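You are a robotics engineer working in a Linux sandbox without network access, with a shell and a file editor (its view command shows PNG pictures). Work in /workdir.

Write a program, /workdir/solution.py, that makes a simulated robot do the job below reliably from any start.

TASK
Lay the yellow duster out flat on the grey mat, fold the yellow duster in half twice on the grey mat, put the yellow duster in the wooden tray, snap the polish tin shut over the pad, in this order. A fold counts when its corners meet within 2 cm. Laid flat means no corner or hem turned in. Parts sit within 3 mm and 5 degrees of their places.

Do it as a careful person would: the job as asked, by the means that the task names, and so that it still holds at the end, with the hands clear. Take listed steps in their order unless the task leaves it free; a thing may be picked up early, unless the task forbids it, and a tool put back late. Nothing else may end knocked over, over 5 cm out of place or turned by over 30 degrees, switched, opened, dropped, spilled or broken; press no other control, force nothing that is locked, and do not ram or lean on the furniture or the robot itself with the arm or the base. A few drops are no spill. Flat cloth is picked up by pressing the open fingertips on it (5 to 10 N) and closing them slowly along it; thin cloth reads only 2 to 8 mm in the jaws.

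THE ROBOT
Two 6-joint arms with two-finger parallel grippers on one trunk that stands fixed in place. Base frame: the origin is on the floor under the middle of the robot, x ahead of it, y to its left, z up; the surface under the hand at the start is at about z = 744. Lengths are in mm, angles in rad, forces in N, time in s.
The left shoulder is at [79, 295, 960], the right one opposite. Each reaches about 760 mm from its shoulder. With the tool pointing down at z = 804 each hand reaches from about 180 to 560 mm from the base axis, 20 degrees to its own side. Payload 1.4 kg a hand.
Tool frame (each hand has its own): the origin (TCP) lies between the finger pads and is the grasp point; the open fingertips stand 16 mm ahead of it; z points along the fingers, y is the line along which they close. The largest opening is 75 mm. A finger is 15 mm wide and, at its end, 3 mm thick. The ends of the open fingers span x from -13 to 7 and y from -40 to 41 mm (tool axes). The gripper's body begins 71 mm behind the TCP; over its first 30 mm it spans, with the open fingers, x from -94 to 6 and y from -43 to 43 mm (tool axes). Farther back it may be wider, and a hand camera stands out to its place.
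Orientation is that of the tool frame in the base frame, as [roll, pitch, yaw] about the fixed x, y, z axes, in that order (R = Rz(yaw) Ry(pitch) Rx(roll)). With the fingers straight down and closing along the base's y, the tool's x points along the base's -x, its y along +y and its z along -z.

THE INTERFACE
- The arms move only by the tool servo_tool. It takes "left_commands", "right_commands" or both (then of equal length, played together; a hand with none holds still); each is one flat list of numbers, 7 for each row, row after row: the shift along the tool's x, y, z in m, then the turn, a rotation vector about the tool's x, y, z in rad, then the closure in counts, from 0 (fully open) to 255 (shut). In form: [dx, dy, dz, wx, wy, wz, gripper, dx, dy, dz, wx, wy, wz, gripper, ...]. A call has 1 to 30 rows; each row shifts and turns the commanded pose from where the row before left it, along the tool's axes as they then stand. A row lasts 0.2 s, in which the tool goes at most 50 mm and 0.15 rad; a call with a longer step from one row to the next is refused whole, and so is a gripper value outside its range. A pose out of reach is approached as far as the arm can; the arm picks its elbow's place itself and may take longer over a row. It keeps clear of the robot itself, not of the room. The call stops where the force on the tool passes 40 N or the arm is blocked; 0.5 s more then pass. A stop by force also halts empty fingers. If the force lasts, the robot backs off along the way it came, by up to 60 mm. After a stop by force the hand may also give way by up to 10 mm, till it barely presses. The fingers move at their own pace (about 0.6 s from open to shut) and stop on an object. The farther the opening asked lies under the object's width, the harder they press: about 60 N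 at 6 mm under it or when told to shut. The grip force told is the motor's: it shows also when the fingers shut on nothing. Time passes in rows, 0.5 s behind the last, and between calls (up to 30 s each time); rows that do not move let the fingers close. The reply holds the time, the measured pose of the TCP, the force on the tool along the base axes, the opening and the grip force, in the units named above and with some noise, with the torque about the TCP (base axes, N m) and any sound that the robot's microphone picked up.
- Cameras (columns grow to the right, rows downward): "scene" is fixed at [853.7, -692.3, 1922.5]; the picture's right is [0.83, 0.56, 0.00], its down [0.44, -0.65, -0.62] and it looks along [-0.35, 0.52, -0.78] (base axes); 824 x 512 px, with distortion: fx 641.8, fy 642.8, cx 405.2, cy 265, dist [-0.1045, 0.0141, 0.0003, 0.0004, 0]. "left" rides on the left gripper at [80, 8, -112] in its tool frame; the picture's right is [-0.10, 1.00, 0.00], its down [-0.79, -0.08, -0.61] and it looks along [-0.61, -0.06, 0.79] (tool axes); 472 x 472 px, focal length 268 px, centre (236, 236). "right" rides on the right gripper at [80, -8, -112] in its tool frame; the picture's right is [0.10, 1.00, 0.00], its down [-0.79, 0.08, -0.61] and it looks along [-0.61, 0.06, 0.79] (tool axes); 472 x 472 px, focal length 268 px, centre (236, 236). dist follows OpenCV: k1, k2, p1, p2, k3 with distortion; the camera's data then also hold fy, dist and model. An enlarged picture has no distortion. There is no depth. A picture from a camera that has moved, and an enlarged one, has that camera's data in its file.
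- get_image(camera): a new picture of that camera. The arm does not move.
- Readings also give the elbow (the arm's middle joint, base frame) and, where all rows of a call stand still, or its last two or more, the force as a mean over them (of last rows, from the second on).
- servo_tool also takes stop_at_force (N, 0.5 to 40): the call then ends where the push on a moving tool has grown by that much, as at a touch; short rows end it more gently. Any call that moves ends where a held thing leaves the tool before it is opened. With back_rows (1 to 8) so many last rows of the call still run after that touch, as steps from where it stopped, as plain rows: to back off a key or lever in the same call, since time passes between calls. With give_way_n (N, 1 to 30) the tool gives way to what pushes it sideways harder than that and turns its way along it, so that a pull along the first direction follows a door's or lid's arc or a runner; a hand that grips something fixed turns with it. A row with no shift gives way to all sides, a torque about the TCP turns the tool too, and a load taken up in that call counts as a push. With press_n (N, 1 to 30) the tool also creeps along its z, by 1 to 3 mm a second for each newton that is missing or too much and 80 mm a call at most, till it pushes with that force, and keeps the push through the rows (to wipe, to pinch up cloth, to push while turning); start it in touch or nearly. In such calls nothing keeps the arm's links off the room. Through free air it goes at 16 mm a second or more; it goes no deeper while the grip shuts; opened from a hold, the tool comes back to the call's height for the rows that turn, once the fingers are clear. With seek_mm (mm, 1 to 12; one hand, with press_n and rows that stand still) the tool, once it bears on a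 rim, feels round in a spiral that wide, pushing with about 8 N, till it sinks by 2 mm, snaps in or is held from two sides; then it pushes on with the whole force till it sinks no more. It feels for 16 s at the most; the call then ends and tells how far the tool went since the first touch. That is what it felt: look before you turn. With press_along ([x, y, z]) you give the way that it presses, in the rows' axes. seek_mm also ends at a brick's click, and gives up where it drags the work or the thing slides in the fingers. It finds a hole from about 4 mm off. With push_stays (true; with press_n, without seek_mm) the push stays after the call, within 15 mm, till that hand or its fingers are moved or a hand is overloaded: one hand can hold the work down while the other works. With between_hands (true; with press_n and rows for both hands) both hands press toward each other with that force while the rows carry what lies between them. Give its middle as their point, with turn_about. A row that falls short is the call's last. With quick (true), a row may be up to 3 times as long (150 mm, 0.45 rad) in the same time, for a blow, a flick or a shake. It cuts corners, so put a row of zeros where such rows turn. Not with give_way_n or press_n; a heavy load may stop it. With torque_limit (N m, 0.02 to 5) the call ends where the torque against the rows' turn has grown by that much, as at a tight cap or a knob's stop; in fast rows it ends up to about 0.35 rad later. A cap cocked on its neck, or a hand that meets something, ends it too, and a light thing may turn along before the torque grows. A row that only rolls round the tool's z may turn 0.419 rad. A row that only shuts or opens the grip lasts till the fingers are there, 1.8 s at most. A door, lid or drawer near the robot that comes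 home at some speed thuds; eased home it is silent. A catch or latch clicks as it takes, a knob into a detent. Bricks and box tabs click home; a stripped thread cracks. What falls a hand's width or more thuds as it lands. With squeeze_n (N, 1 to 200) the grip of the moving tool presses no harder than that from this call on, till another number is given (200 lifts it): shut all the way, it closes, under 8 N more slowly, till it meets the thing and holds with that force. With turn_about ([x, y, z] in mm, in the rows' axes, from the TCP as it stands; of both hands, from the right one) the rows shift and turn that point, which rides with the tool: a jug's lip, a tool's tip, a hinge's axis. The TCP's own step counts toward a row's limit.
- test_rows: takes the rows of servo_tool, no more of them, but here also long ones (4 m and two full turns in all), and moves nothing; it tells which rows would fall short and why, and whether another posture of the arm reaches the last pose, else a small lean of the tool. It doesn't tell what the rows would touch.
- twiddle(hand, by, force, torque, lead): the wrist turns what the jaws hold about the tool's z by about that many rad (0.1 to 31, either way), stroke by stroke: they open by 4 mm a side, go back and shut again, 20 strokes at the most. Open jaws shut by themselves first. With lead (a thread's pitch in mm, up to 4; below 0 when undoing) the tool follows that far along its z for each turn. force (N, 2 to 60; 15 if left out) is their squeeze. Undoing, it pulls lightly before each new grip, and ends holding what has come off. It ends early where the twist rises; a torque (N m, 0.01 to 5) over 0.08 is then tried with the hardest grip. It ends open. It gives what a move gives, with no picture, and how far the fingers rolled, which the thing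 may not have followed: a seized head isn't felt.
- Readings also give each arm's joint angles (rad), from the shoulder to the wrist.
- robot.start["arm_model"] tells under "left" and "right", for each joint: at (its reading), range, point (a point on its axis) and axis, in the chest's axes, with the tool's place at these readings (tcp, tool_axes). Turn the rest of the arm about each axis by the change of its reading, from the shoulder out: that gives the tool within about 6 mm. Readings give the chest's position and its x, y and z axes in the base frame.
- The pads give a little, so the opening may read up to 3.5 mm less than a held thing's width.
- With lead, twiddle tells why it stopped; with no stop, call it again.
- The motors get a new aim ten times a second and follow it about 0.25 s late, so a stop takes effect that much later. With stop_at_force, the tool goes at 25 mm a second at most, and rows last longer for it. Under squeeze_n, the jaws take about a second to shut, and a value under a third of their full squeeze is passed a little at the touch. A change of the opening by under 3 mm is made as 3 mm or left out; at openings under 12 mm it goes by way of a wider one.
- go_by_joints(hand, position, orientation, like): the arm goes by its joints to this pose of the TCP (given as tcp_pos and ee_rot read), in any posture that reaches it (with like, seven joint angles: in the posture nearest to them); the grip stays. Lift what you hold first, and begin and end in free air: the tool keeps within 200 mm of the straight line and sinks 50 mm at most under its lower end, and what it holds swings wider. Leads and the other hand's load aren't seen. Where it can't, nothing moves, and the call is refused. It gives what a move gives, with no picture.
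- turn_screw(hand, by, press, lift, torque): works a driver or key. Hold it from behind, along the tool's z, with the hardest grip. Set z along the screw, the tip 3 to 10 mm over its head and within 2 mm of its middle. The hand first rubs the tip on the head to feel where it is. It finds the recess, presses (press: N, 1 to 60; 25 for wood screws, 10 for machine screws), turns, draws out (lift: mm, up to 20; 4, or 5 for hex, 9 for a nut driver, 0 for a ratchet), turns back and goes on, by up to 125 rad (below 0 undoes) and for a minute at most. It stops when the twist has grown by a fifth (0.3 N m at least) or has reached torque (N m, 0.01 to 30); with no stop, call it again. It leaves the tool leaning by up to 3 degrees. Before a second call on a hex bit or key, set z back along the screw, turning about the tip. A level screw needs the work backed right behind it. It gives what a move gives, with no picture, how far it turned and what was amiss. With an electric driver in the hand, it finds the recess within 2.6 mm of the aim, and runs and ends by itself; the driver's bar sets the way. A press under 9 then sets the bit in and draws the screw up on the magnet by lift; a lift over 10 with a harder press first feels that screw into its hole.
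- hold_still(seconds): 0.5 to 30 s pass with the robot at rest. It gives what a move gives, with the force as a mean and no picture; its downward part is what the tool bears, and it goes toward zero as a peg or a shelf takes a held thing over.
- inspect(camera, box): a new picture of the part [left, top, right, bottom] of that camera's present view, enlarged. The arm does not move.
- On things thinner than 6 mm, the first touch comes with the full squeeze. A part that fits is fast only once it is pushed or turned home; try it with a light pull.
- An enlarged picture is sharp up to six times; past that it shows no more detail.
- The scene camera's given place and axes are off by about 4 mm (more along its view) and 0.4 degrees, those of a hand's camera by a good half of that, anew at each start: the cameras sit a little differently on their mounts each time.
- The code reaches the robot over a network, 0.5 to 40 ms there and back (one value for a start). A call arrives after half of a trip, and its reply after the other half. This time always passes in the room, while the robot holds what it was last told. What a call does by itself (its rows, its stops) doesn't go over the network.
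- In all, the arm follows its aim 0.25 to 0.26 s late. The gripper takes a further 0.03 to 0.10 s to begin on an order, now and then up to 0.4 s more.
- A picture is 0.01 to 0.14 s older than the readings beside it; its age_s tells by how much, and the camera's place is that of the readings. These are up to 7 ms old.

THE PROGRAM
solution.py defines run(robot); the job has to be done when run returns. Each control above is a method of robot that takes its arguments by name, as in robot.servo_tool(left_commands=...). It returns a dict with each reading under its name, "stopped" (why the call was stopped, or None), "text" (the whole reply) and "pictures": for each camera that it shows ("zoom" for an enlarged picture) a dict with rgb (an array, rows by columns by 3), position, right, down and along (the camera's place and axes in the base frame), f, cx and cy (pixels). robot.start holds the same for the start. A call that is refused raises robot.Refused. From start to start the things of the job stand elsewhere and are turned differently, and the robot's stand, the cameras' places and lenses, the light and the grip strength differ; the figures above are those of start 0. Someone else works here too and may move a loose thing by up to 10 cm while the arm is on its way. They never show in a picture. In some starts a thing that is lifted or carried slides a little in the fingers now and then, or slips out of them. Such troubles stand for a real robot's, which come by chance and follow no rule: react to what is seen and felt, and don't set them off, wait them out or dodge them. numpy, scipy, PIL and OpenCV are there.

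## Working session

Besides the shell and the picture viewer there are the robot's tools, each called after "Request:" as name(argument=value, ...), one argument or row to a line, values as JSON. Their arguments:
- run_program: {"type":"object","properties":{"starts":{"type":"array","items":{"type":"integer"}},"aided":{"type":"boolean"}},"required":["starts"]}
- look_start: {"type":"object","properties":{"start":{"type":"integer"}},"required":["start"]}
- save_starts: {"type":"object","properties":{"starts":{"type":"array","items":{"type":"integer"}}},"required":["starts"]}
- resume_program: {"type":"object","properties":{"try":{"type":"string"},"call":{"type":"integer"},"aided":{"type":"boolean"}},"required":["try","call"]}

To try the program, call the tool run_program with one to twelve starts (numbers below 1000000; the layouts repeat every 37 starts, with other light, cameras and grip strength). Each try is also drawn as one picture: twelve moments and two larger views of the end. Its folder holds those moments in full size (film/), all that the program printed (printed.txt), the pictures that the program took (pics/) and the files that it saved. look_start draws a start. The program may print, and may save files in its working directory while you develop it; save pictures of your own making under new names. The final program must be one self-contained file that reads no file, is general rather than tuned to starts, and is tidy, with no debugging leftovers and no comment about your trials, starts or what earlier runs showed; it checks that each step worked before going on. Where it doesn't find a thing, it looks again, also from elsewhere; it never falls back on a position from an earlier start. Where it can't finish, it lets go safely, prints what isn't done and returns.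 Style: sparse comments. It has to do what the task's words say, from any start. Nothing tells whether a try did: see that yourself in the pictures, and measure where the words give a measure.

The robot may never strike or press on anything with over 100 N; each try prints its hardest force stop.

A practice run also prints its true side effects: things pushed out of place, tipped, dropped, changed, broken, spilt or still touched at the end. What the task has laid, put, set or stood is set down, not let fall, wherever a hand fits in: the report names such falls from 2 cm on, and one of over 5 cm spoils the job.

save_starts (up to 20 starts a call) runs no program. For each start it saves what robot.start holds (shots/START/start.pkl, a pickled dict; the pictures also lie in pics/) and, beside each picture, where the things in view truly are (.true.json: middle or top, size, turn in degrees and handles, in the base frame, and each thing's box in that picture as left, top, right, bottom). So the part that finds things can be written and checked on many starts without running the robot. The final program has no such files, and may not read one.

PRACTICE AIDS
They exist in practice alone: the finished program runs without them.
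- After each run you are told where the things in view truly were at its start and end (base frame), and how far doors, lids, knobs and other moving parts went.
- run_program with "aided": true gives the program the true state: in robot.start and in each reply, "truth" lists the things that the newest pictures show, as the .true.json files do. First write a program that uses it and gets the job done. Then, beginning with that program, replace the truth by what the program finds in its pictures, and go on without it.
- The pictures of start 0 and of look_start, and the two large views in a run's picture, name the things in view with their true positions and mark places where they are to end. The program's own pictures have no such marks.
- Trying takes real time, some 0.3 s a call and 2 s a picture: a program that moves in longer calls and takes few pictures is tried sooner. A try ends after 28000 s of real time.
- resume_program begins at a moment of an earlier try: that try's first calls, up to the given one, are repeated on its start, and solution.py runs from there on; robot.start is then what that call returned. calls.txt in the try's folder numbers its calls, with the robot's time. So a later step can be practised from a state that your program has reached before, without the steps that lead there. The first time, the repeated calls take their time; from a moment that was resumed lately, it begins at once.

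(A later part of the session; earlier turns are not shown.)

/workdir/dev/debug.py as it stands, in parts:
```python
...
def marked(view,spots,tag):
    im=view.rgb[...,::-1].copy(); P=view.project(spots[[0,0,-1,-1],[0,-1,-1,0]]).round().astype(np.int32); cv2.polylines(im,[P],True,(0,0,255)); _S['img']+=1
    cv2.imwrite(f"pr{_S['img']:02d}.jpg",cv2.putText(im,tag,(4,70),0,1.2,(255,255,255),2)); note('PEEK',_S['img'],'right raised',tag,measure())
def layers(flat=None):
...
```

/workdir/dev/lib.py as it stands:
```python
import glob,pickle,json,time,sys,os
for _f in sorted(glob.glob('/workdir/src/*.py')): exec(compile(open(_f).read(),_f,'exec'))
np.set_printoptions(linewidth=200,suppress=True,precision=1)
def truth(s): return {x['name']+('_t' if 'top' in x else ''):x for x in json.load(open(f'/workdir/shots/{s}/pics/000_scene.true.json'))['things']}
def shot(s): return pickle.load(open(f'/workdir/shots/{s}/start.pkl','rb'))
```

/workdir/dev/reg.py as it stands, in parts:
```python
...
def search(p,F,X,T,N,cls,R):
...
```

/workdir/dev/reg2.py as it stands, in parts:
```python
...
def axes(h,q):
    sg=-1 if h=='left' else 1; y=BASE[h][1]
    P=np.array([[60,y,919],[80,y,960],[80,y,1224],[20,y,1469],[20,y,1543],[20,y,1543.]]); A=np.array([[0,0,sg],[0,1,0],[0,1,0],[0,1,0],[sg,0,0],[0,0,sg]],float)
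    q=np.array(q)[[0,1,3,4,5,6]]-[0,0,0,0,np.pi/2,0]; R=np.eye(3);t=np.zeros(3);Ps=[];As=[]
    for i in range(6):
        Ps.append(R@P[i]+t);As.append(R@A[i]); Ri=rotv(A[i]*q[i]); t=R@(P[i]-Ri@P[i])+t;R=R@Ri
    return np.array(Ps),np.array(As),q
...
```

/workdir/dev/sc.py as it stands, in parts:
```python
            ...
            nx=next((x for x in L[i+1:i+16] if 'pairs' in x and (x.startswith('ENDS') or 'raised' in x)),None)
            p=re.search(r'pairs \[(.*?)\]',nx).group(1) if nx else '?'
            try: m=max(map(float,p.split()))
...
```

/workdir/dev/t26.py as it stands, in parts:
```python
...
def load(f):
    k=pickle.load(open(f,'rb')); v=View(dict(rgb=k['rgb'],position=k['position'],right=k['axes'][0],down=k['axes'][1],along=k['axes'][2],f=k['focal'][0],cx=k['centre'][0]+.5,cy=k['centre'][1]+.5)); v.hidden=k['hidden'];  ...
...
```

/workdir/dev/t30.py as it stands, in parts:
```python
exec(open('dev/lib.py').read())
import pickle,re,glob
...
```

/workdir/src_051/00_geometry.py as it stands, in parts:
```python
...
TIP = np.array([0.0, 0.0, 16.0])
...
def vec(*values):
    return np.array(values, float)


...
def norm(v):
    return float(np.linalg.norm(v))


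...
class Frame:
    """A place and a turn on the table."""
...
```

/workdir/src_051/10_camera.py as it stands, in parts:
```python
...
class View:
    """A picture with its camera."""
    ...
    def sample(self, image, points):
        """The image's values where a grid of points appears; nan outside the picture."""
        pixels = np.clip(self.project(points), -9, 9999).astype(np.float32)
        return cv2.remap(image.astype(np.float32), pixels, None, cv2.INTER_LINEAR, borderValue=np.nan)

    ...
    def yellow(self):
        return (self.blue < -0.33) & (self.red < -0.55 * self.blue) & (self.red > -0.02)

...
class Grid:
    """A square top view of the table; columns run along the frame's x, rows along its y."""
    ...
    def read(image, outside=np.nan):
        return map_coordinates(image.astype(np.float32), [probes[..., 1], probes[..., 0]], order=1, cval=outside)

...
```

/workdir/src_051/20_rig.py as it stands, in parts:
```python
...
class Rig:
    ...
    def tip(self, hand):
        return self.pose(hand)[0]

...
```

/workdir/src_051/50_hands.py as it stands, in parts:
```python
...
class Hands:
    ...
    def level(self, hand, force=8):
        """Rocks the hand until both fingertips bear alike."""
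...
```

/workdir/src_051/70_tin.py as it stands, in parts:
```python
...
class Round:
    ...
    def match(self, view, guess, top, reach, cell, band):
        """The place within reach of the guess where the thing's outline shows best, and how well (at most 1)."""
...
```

View /workdir/view/a.jpg

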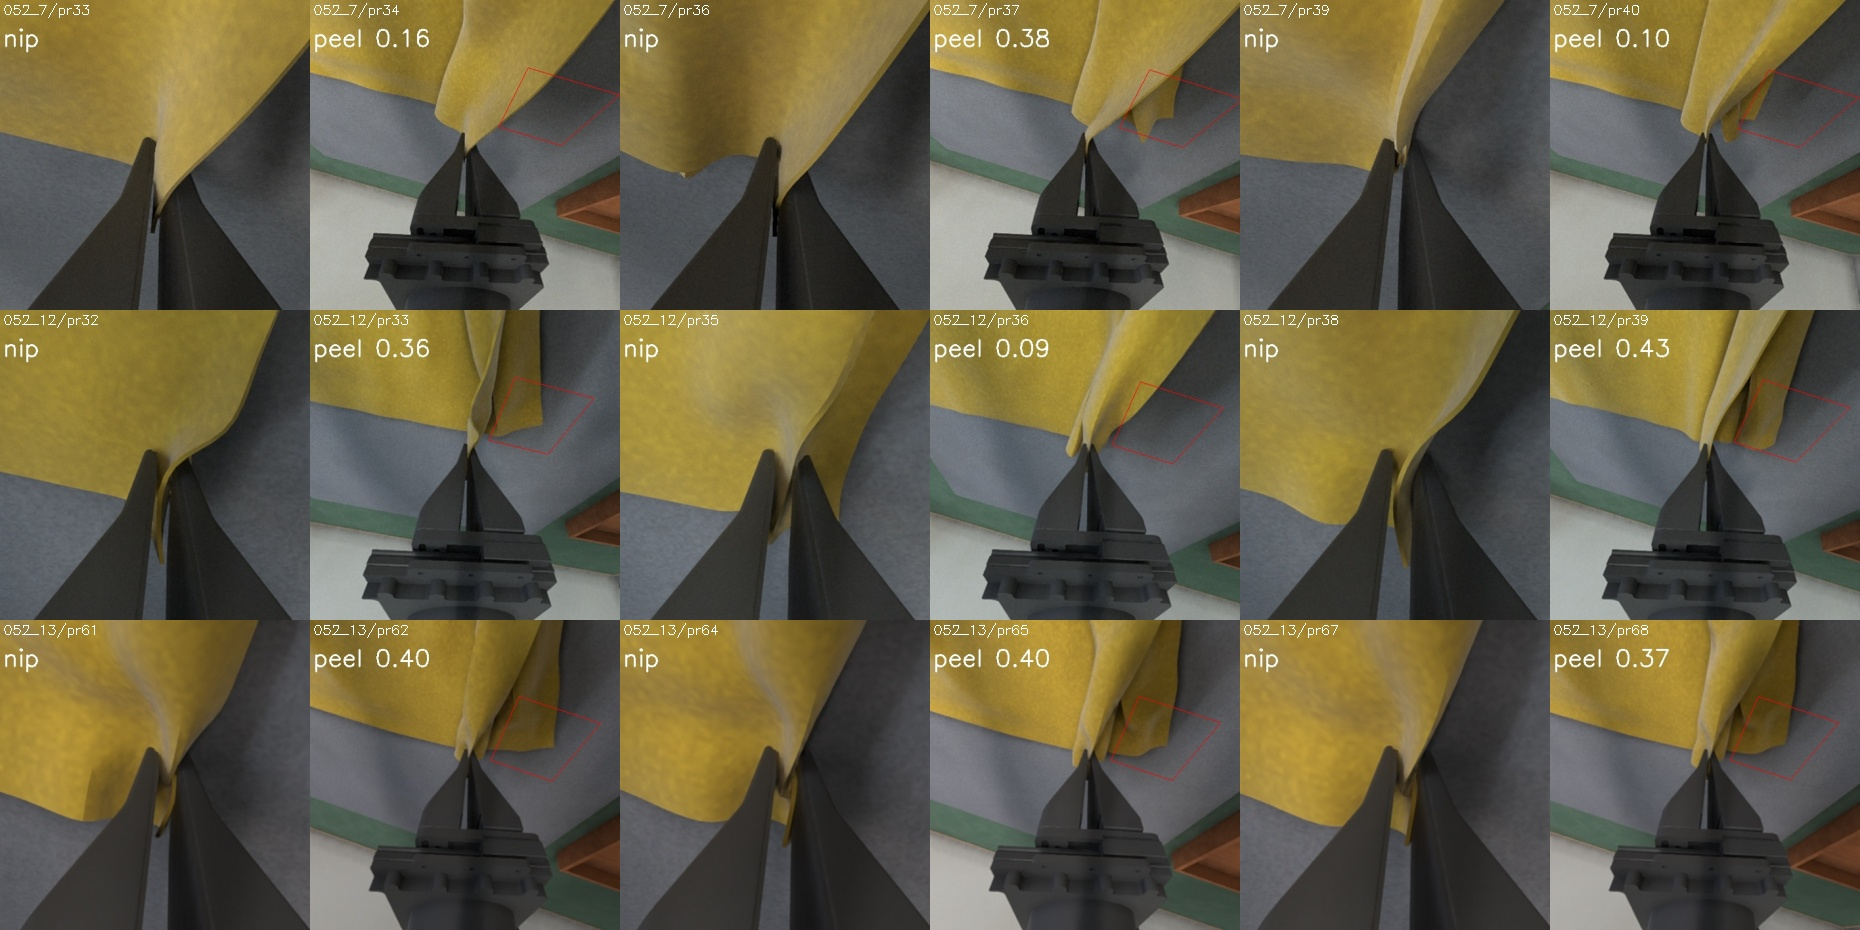

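```bash
cd /workdir; cat > dev/st.py <<'E'
import sys,re,glob,numpy as np
for run in sys.argv[1:]:
  for d in sorted(glob.glob(f'runs/{run}_start*')):
    L=[l for l in open(d+'/log.txt') if 'TRUE [[' in l]
    C=lambda l:np.array(eval(re.search(r'TRUE (\[\[.*?\]\])',l).group(1)))
    for k,l in enumerate(L):
        if not l.startswith('STRIP'): continue
        F=C(L[k-1]); m=F[:,:2].mean(0); q=lambda x,y:int(np.argmax((F[:,:2]-m)@[x,y])); o=[q(-1,-1),q(1,-1),q(1,1),q(-1,1)]; c=C(l)[o]; F=F[o]
        print(d[5:].replace('_start','_'),'R',(c[1]-c[0]).tolist(),'L',(c[2]-c[3]).tolist(),'flat z',(F[:,2]-744).tolist(),'sides',[int(np.linalg.norm((F[i]-F[i-1])[:2])) for i in (1,2,3,0)],re.search(r'lengths (\[.*?\])',l).group(1),'d',re.search(r'dent (\S+)',l).group(1))
E
python3 dev/st.py 051 052; grep -n -A60 "^TRIM left 2" runs/052_start15/log.txt | cut -c1-200 | grep -v "^[0-9]*-  locate" | sed -n 2,45p
```

```text
051_0 R [2, 2, 2] L [2, 3, 5] flat z [1, 1, 1, 1] sides [356, 352, 356, 359] [355.3 172.6 355.3 172.9] d 3.75
051_1 R [-4, -28, 7] L [-2, -21, 22] flat z [8, 10, 17, 3] sides [340, 350, 344, 343] [359.1 171.9 369.5 171. ] d 18.4
051_16 R [0, -3, 6] L [1, -9, 3] flat z [1, 4, 1, 1] sides [355, 347, 345, 359] [350.9 173.4 354.9 167.6] d 13.82
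051_19 R [0, 1, 4] L [6, -5, 0] flat z [9, 1, 1, 1] sides [353, 346, 356, 355] [356.2 174.3 355.3 173.5] d 7.28
051_19 R [0, -1, 1] L [-1, -5, 6] flat z [13, 1, 1, 5] sides [346, 352, 354, 356] [357.5 171.4 356.  175.3] d 4.03
051_2 R [4, 2, 6] L [-4, 0, 10] flat z [1, 5, 4, 1] sides [353, 344, 351, 359] [357.4 173.5 352.4 175.9] d 4.85
051_29 R [0, 5, 6] L [2, 0, 1] flat z [1, 10, 1, 1] sides [355, 347, 356, 358] [356.5 174.4 356.  174.7] d 4.62
051_4 R [1, 3, 0] L [-1, -3, 2] flat z [1, 1, 1, 1] sides [347, 345, 354, 357] [355.2 170.3 354.9 171.7] d 5.14
051_5 R [2, 1, 5] L [1, -3, 1] flat z [1, 5, 1, 1] sides [355, 349, 357, 359] [358.2 170.8 356.  172.8] d 9.39
051_9 R [0, 1, 4] L [-12, -17, 12] flat z [1, 3, 11, 1] sides [354, 333, 346, 357] [357.4 173.7 355.5 175.1] d 4.95
052_12 R [2, 1, 2] L [-1, -2, 12] flat z [1, 1, 10, 1] sides [354, 348, 355, 359] [351.2 167.7 355.4 178.5] d 7.62
052_13 R [22, 26, -3] L [-4, 21, 7] flat z [2, 1, 8, 2] sides [346, 347, 355, 358] [357.1 176.7 374.4 171. ] d 26.09
052_14 R [6, 8, 0] L [14, 16, 12] flat z [1, 2, 7, 8] sides [349, 350, 340, 338] [357.2 170.2 357.5 177.5] d 5.92
052_15 R [1, 0, 4] L [-1, -6, 5] flat z [6, 1, 4, 1] sides [352, 346, 357, 358] [354.5 171.7 355.  174.6] d 11.96
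052_17 R [-2, -8, 0] L [21, -19, 3] flat z [4, 1, 7, 1] sides [352, 344, 350, 358] [355.  176.6 360.6 158.6] d 18.35
052_20 R [0, 3, 2] L [1, -1, 1] flat z [1, 1, 2, 2] sides [354, 342, 357, 358] [354.3 172.1 354.3 176.1] d 6.15
052_21 R [2, 1, 0] L [-1, -3, 6] flat z [1, 1, 5, 1] sides [355, 343, 351, 359] [355.8 171.4 355.5 173.6] d 9.43
052_24 R [4, 4, 1] L [0, 3, 14] flat z [1, 1, 9, 2] sides [351, 348, 354, 350] [357.3 171.4 355.  175.9] d 9.0
052_25 R [-4, 10, 10] L [1, 2, 2] flat z [1, 9, 2, 1] sides [351, 346, 356, 359] [354.8 173.1 356.7 176.4] d 3.98
052_26 R [-2, 5, 13] L [-4, -1, 7] flat z [1, 12, 4, 3] sides [350, 347, 351, 358] [356.5 171.1 355.5 172.8] d 5.17
052_6 R [4, 4, 0] L [1, -2, 6] flat z [1, 1, 4, 1] sides [354, 346, 358, 359] [355.8 173.3 356.7 176.4] d 5.51
052_7 R [2, 8, 1] L [-10, -4, 1] flat z [1, 1, 1, 1] sides [356, 341, 351, 358] [356.1 173.7 351.3 172.4] d 9.84
484-  #369 servo_tool t=476.8 w=1096 2  r[313, -325, 1052] F[-1, 0, -1] g74.7
485-  #370 servo_tool t=479.2 w=1097 9  l[293, 286, 1015] F[2, 0, 1] g74.7
488-orientation -1.3 -0.0 0
489-  #373 servo_tool t=480.3 w=1099 1  l[293, 286, 1015] F[0, 1, 0] g57.7
490-  #374 servo_tool t=483.0 w=1101 11  l[464, 376, 844] F[-1, 0, 0] g57.7
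492-  #376 servo_tool t=484.6 w=1102 5  l[456, 429, 785] F[0, 0, 1] g57.7
493-  #377 servo_tool t=485.3 w=1102 1  l[455, 429, 765] F[0, 0, 0] g57.7
494-  #378 servo_tool t=486.9 w=1103 5 {'press_n': 8} l[454, 429, 753] F[0, 0, 8] g57.7
495-touch pad [462.3 427.3 735.2] [-0.2  0.2  7.7] [463.1 427.3]
496-  #379 servo_tool t=487.6 w=1104 1  l[454, 429, 754] F[1, 0, 0] g57.7
497-  #380 servo_tool t=488.3 w=1104 1  l[455, 429, 760] F[0, 0, -1] g57.7
498-  #381 servo_tool t=490.8 w=1106 2 {'squeeze_n': 10} l[456, 428, 761] F[0, 1, 0] g30.4
499-held pad 30.4 [-1.2  0.2 -8.6]
500-  #382 servo_tool t=491.9 w=1107 3  l[455, 428, 841] F[0, 0, -1] g30.1
501-  #383 servo_tool t=494.3 w=1109 9  l[341, 161, 868] F[0, 0, -1] g30.1
504-  #385 servo_tool t=495.4 w=1111 2  l[332, 210, 826] F[1, -1, 1] g30.1
505-  #386 servo_tool t=496.1 w=1112 1  l[330, 211, 824] F[-1, 0, 0] g30.1
506-  #387 servo_tool t=496.8 w=1112 1  l[332, 209, 825] F[0, 0, 0] g30.1
507-  #388 servo_tool t=497.5 w=1113 1  l[332, 209, 803] F[0, 1, 1] g30.1
508-  #389 servo_tool t=498.3 w=1114 1  l[332, 210, 801] F[0, 0, 1] g30.1
509-PAD down [344.8 202.4 783.2] [ 0.  -0.4  0.7] TRUE off [1.9, 0.5] z 787.0 tilt 1 tin [332.0, 205.0, 763.0] 0
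511-  #391 servo_tool t=504.1 w=1123 2  l[332, 209, 800] F[-1, 1, 0] g41.5
512-  #392 servo_tool t=505.2 w=1125 3  l[331, 209, 848] F[0, 0, -2] g41.5
513-  #393 servo_tool t=506.3 w=1126 3  l[343, 164, 868] F[-1, 1, -1] g41.5
515-SETBACK the tin is not where it was
516-  #395 servo_tool t=507.2 w=1127 1  l[342, 164, 876] F[0, 0, -1] g41.5
517-  #396 servo_tool t=510.2 w=1130 12  l[316, 335, 1056] F[-1, 0, -2] g41.5
518-  #397 servo_tool t=511.3 w=1131 3  l[290, 286, 1016] F[0, 0, 0] g41.5
521-  #399 servo_tool t=512.8 w=1133 4  l[358, 350, 1023] F[0, 1, 0] g41.5
524-  #401 servo_tool t=514.9 w=1136 7  l[293, 142, 1023] F[-1, 1, -1] g41.5
527-  #403 servo_tool t=517.0 w=1138 7  l[417, 322, 1059] F[-1, 0, -1] g41.5
530-  #405 servo_tool t=519.5 w=1141 9  l[315, 38, 1070] F[0, 0, -2] g41.9
533-orientation -1.2 0.6 0
534-  #408 servo_tool t=525.2 w=1147 1  l[315, 38, 1070] F[0, 1, -1] g41.9
535-  #409 servo_tool t=528.2 w=1150 12  l[575, 346, 844] F[-4, 0, -1] g41.5
537-SETBACK the pad is not where it was
538-  #411 servo_tool t=529.1 w=1151 1  l[574, 346, 873] F[0, 1, -1] g41.5
539-  #412 servo_tool t=532.4 w=1155 13  l[318, 334, 1058] F[0, -1, -2] g41.9
540-  #413 servo_tool t=533.5 w=1156 3  l[290, 286, 1017] F[1, 0, 0] g41.9
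543-  #415 servo_tool t=535.0 w=1158 4  l[358, 351, 1022] F[0, 0, -1] g41.5
```

```bash
cd /workdir; cat > dev/fv.py <<'E'
import sys,re,cv2,numpy as np
rows=[]
for a in sys.argv[1:]:
    r,s=a.split('_'); d=f'runs/{r}_start{s}'; L=open(d+'/log.txt').read().split('\n'); k=[i for i,l in enumerate(L) if l.startswith('STRIP')][0]
    j=[i for i,l in enumerate(L[:k]) if l.startswith(('FLAT','SURVEY'))][-1]; view=lambda i:int([l for l in L[:i] if l.startswith('VIEW')][-1].split()[1])
    snap=int([l for l in L[:k] if l.startswith('SNAP')][-1].split()[1]); print(a,L[j][:90])
    ims=[cv2.imread(f'{d}/v{view(j):02d}.jpg')[90:450,90:450],cv2.imread(f'{d}/v{snap:02d}.jpg'),cv2.imread(f'{d}/v{view(k):02d}.jpg')[90:450,120:480]]
    ims=[cv2.resize(i,(380,380),interpolation=cv2.INTER_AREA) for i in ims]; cv2.putText(ims[0],a,(3,14),0,.5,(255,255,255),1); rows.append(np.vstack(ims))
cv2.imwrite('view/a.jpg',np.hstack(rows))
E
python3 dev/fv.py 051_9 052_14 052_13 052_17 052_7
```

```text
051_9 SURVEY lengths [355.4 348.3 345.6 351.3] dent 10.44 area 1.02 yaw -0.93 TRUE [[651, -195, 
052_14 FLAT lengths [352.  338.4 346.7 346.6] dent 9.72 area 1.0 yaw 0.49 TRUE [[661, 60, 751], [
052_13 FLAT lengths [354.6 339.6 344.9 350.4] dent 4.93 area 1.01 yaw -1.51 TRUE [[286, -299, 746
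052_17 FLAT lengths [355.  342.9 350.1 351.4] dent 10.21 area 1.02 yaw 0.83 TRUE [[321, 11, 745],
052_7 FLAT lengths [357.3 348.5 346.2 343.3] dent 8.53 area 1.01 yaw 0.1 TRUE [[727, 2, 745], [7
```

View /workdir/view/a.jpg

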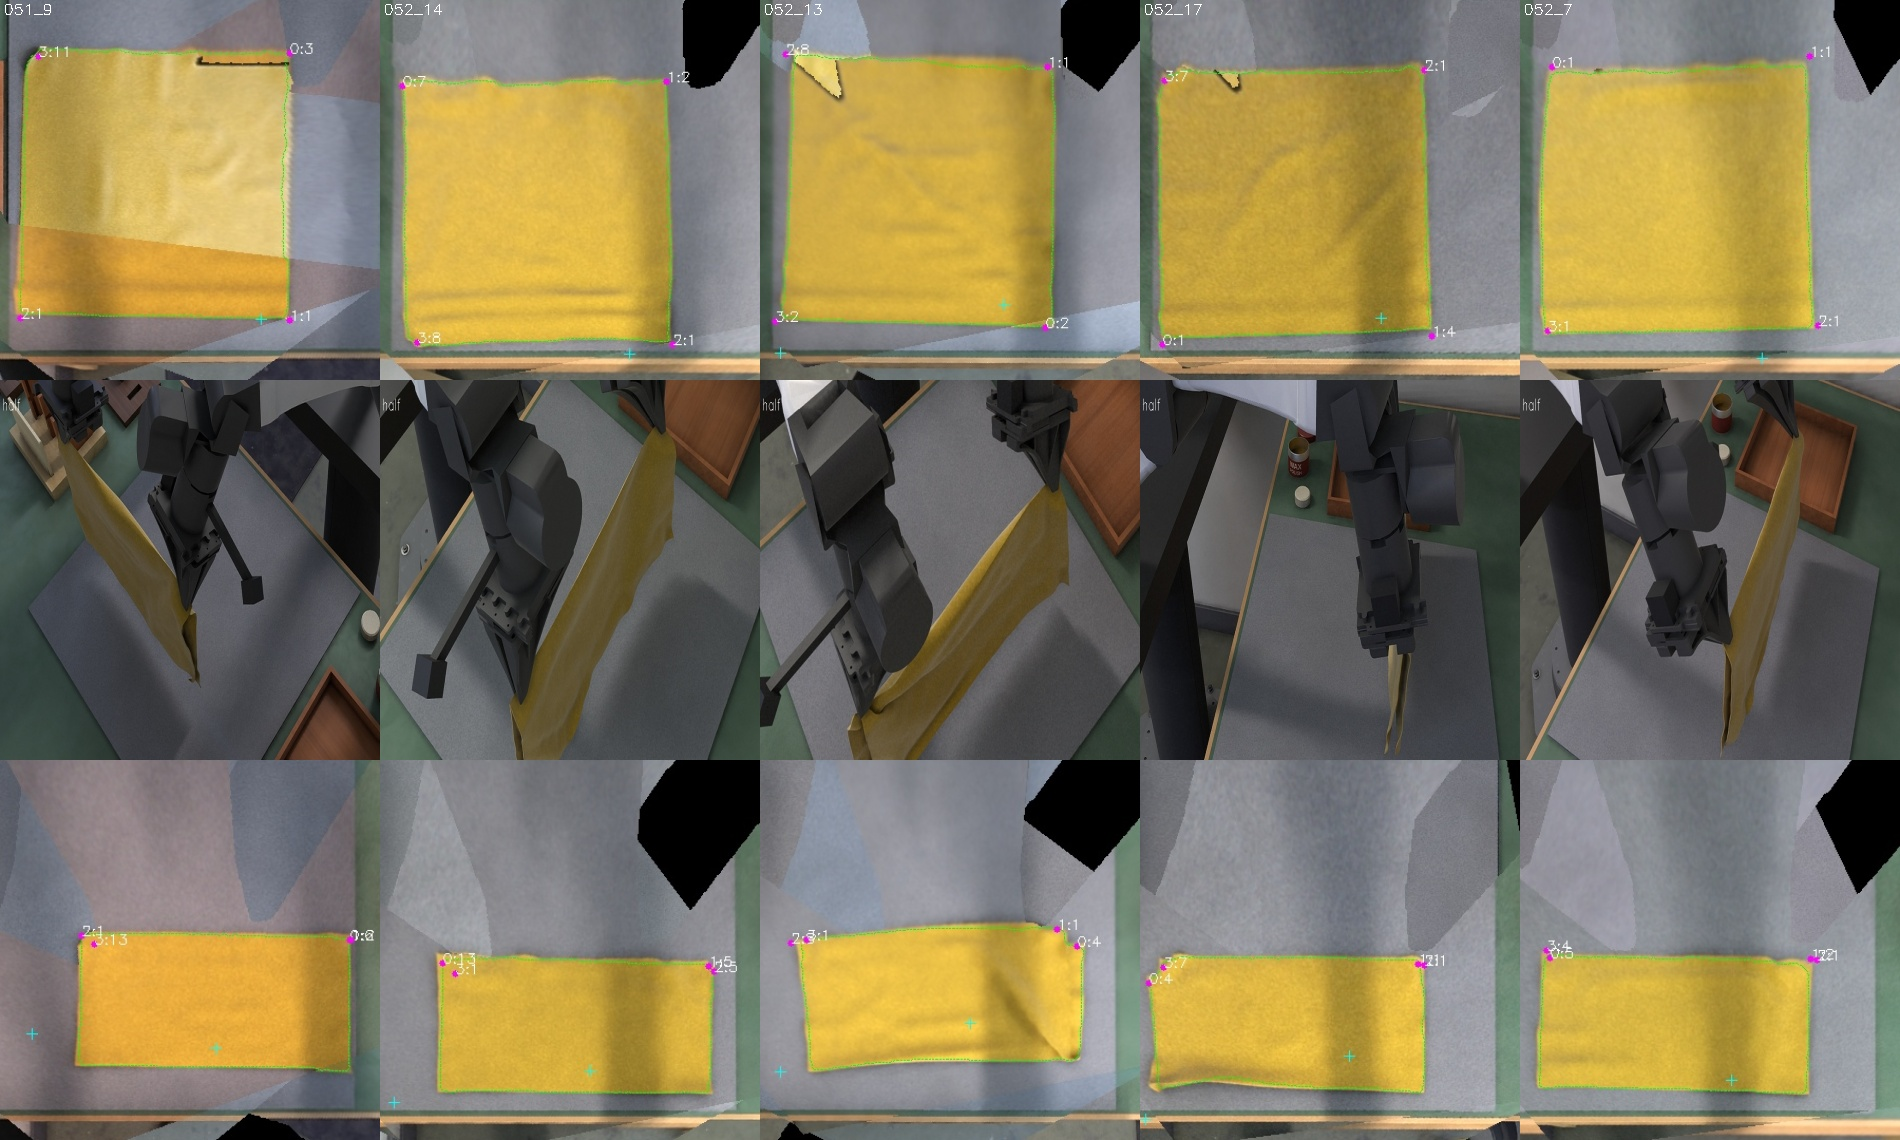

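```bash
cd /workdir; cat runs/052_start7/pics/$(ls runs/052_start7/pics | grep right.json | tail -1) | head -c 600; echo; cat > dev/t31.py <<'E'
exec(open('dev/lib.py').read())
import re
ims=[];res=[]
for d in sorted(glob.glob('runs/05[12]_start*')):
    L=open(d+'/log.txt').read().split('\n')
    for i,l in enumerate(L):
        if 'right raised' in l:
            n=int(re.match(r'  #(\d+)',[x for x in L[:i] if x.startswith('  #')][-1]).group(1))
            f=[f for k in (n+1,n+2,n) for f in glob.glob(f'{d}/pics/{k:03d}_right.png')][0]; j=json.load(open(f[:-3]+'json'))
            j={**j,**j.get('camera',{})} if isinstance(j.get('camera'),dict) else j
            j['rgb']=cv2.imread(f)[...,::-1]; v=View(j)
            ax=np.array([[.1,1,0],[-.79,.08,-.61],[-.61,.06,.79]]); R=v.axes.T@ax; tip=v.position-R@(vec(80,-8,-112)-TIP)
            g=Grid(Frame(tip[:2]+[0,50],0),60,.6); lv=g.level(tip[2]-48); im=np.dstack([np.nan_to_num(v.sample(v.rgb[...,c],lv)) for c in (2,1,0)]).astype(np.uint8)
            y=v.sample(v.yellow(),lv); X,Y=np.moveaxis(g.points-tip[:2],2,0)
            worst=int(np.array(re.search(r'pairs \[(.*?)\]',l).group(1).split(),float).max())
            sc=[np.nanmean(y[(X>a)&(X<b)&(Y>c)&(Y<e)]) for a,b,c,e in ((-48,24,30,102),(-15,25,30,70),(-5,25,20,60),(-25,25,40,80),(0,30,12,60))]
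            res.append((worst,d[5:],np.round(sc,2).tolist()))
            im=np.ascontiguousarray(im.transpose(1,0,2)); cv2.putText(im,f'{d[5:8]}_{d[14:]} {worst}',(3,14),0,.5,(255,255,255),1); ims.append((worst,im))
for r in sorted(res): print(r)
ims=[i for _,i in sorted(ims,key=lambda a:a[0])]; ims+=[ims[0]*0]*(-len(ims)%9)
cv2.imwrite('view/a.jpg',np.vstack([np.hstack(ims[i:i+9]) for i in range(0,len(ims),9)]))
E
python3 dev/t31.py
```

```text
{"position": [424.2, -129.7, 879.2], "right": [-0.1495, 0.9573, -0.2475], "down": [0.5018, 0.2892, 0.8152], "along": [0.852, -0.0022, -0.5236], "f": 267.6, "cx": 236.0, "cy": 236.0, "age_s": 0.035}Traceback (most recent call last):
  File "/workdir/dev/t31.py", line 9, in <module>
    f=[f for k in (n+1,n+2,n) for f in glob.glob(f'{d}/pics/{k:03d}_right.png')][0]; j=json.load(open(f[:-3]+'json'))
      ~~~~~~~~~~~~~~~~~~~~~~~~~~~~~~~~~~~~~~~~~~~~~~~~~~~~~~~~~~~~~~~~~~~~~~~~~~^^^
IndexError: list index out of range
```

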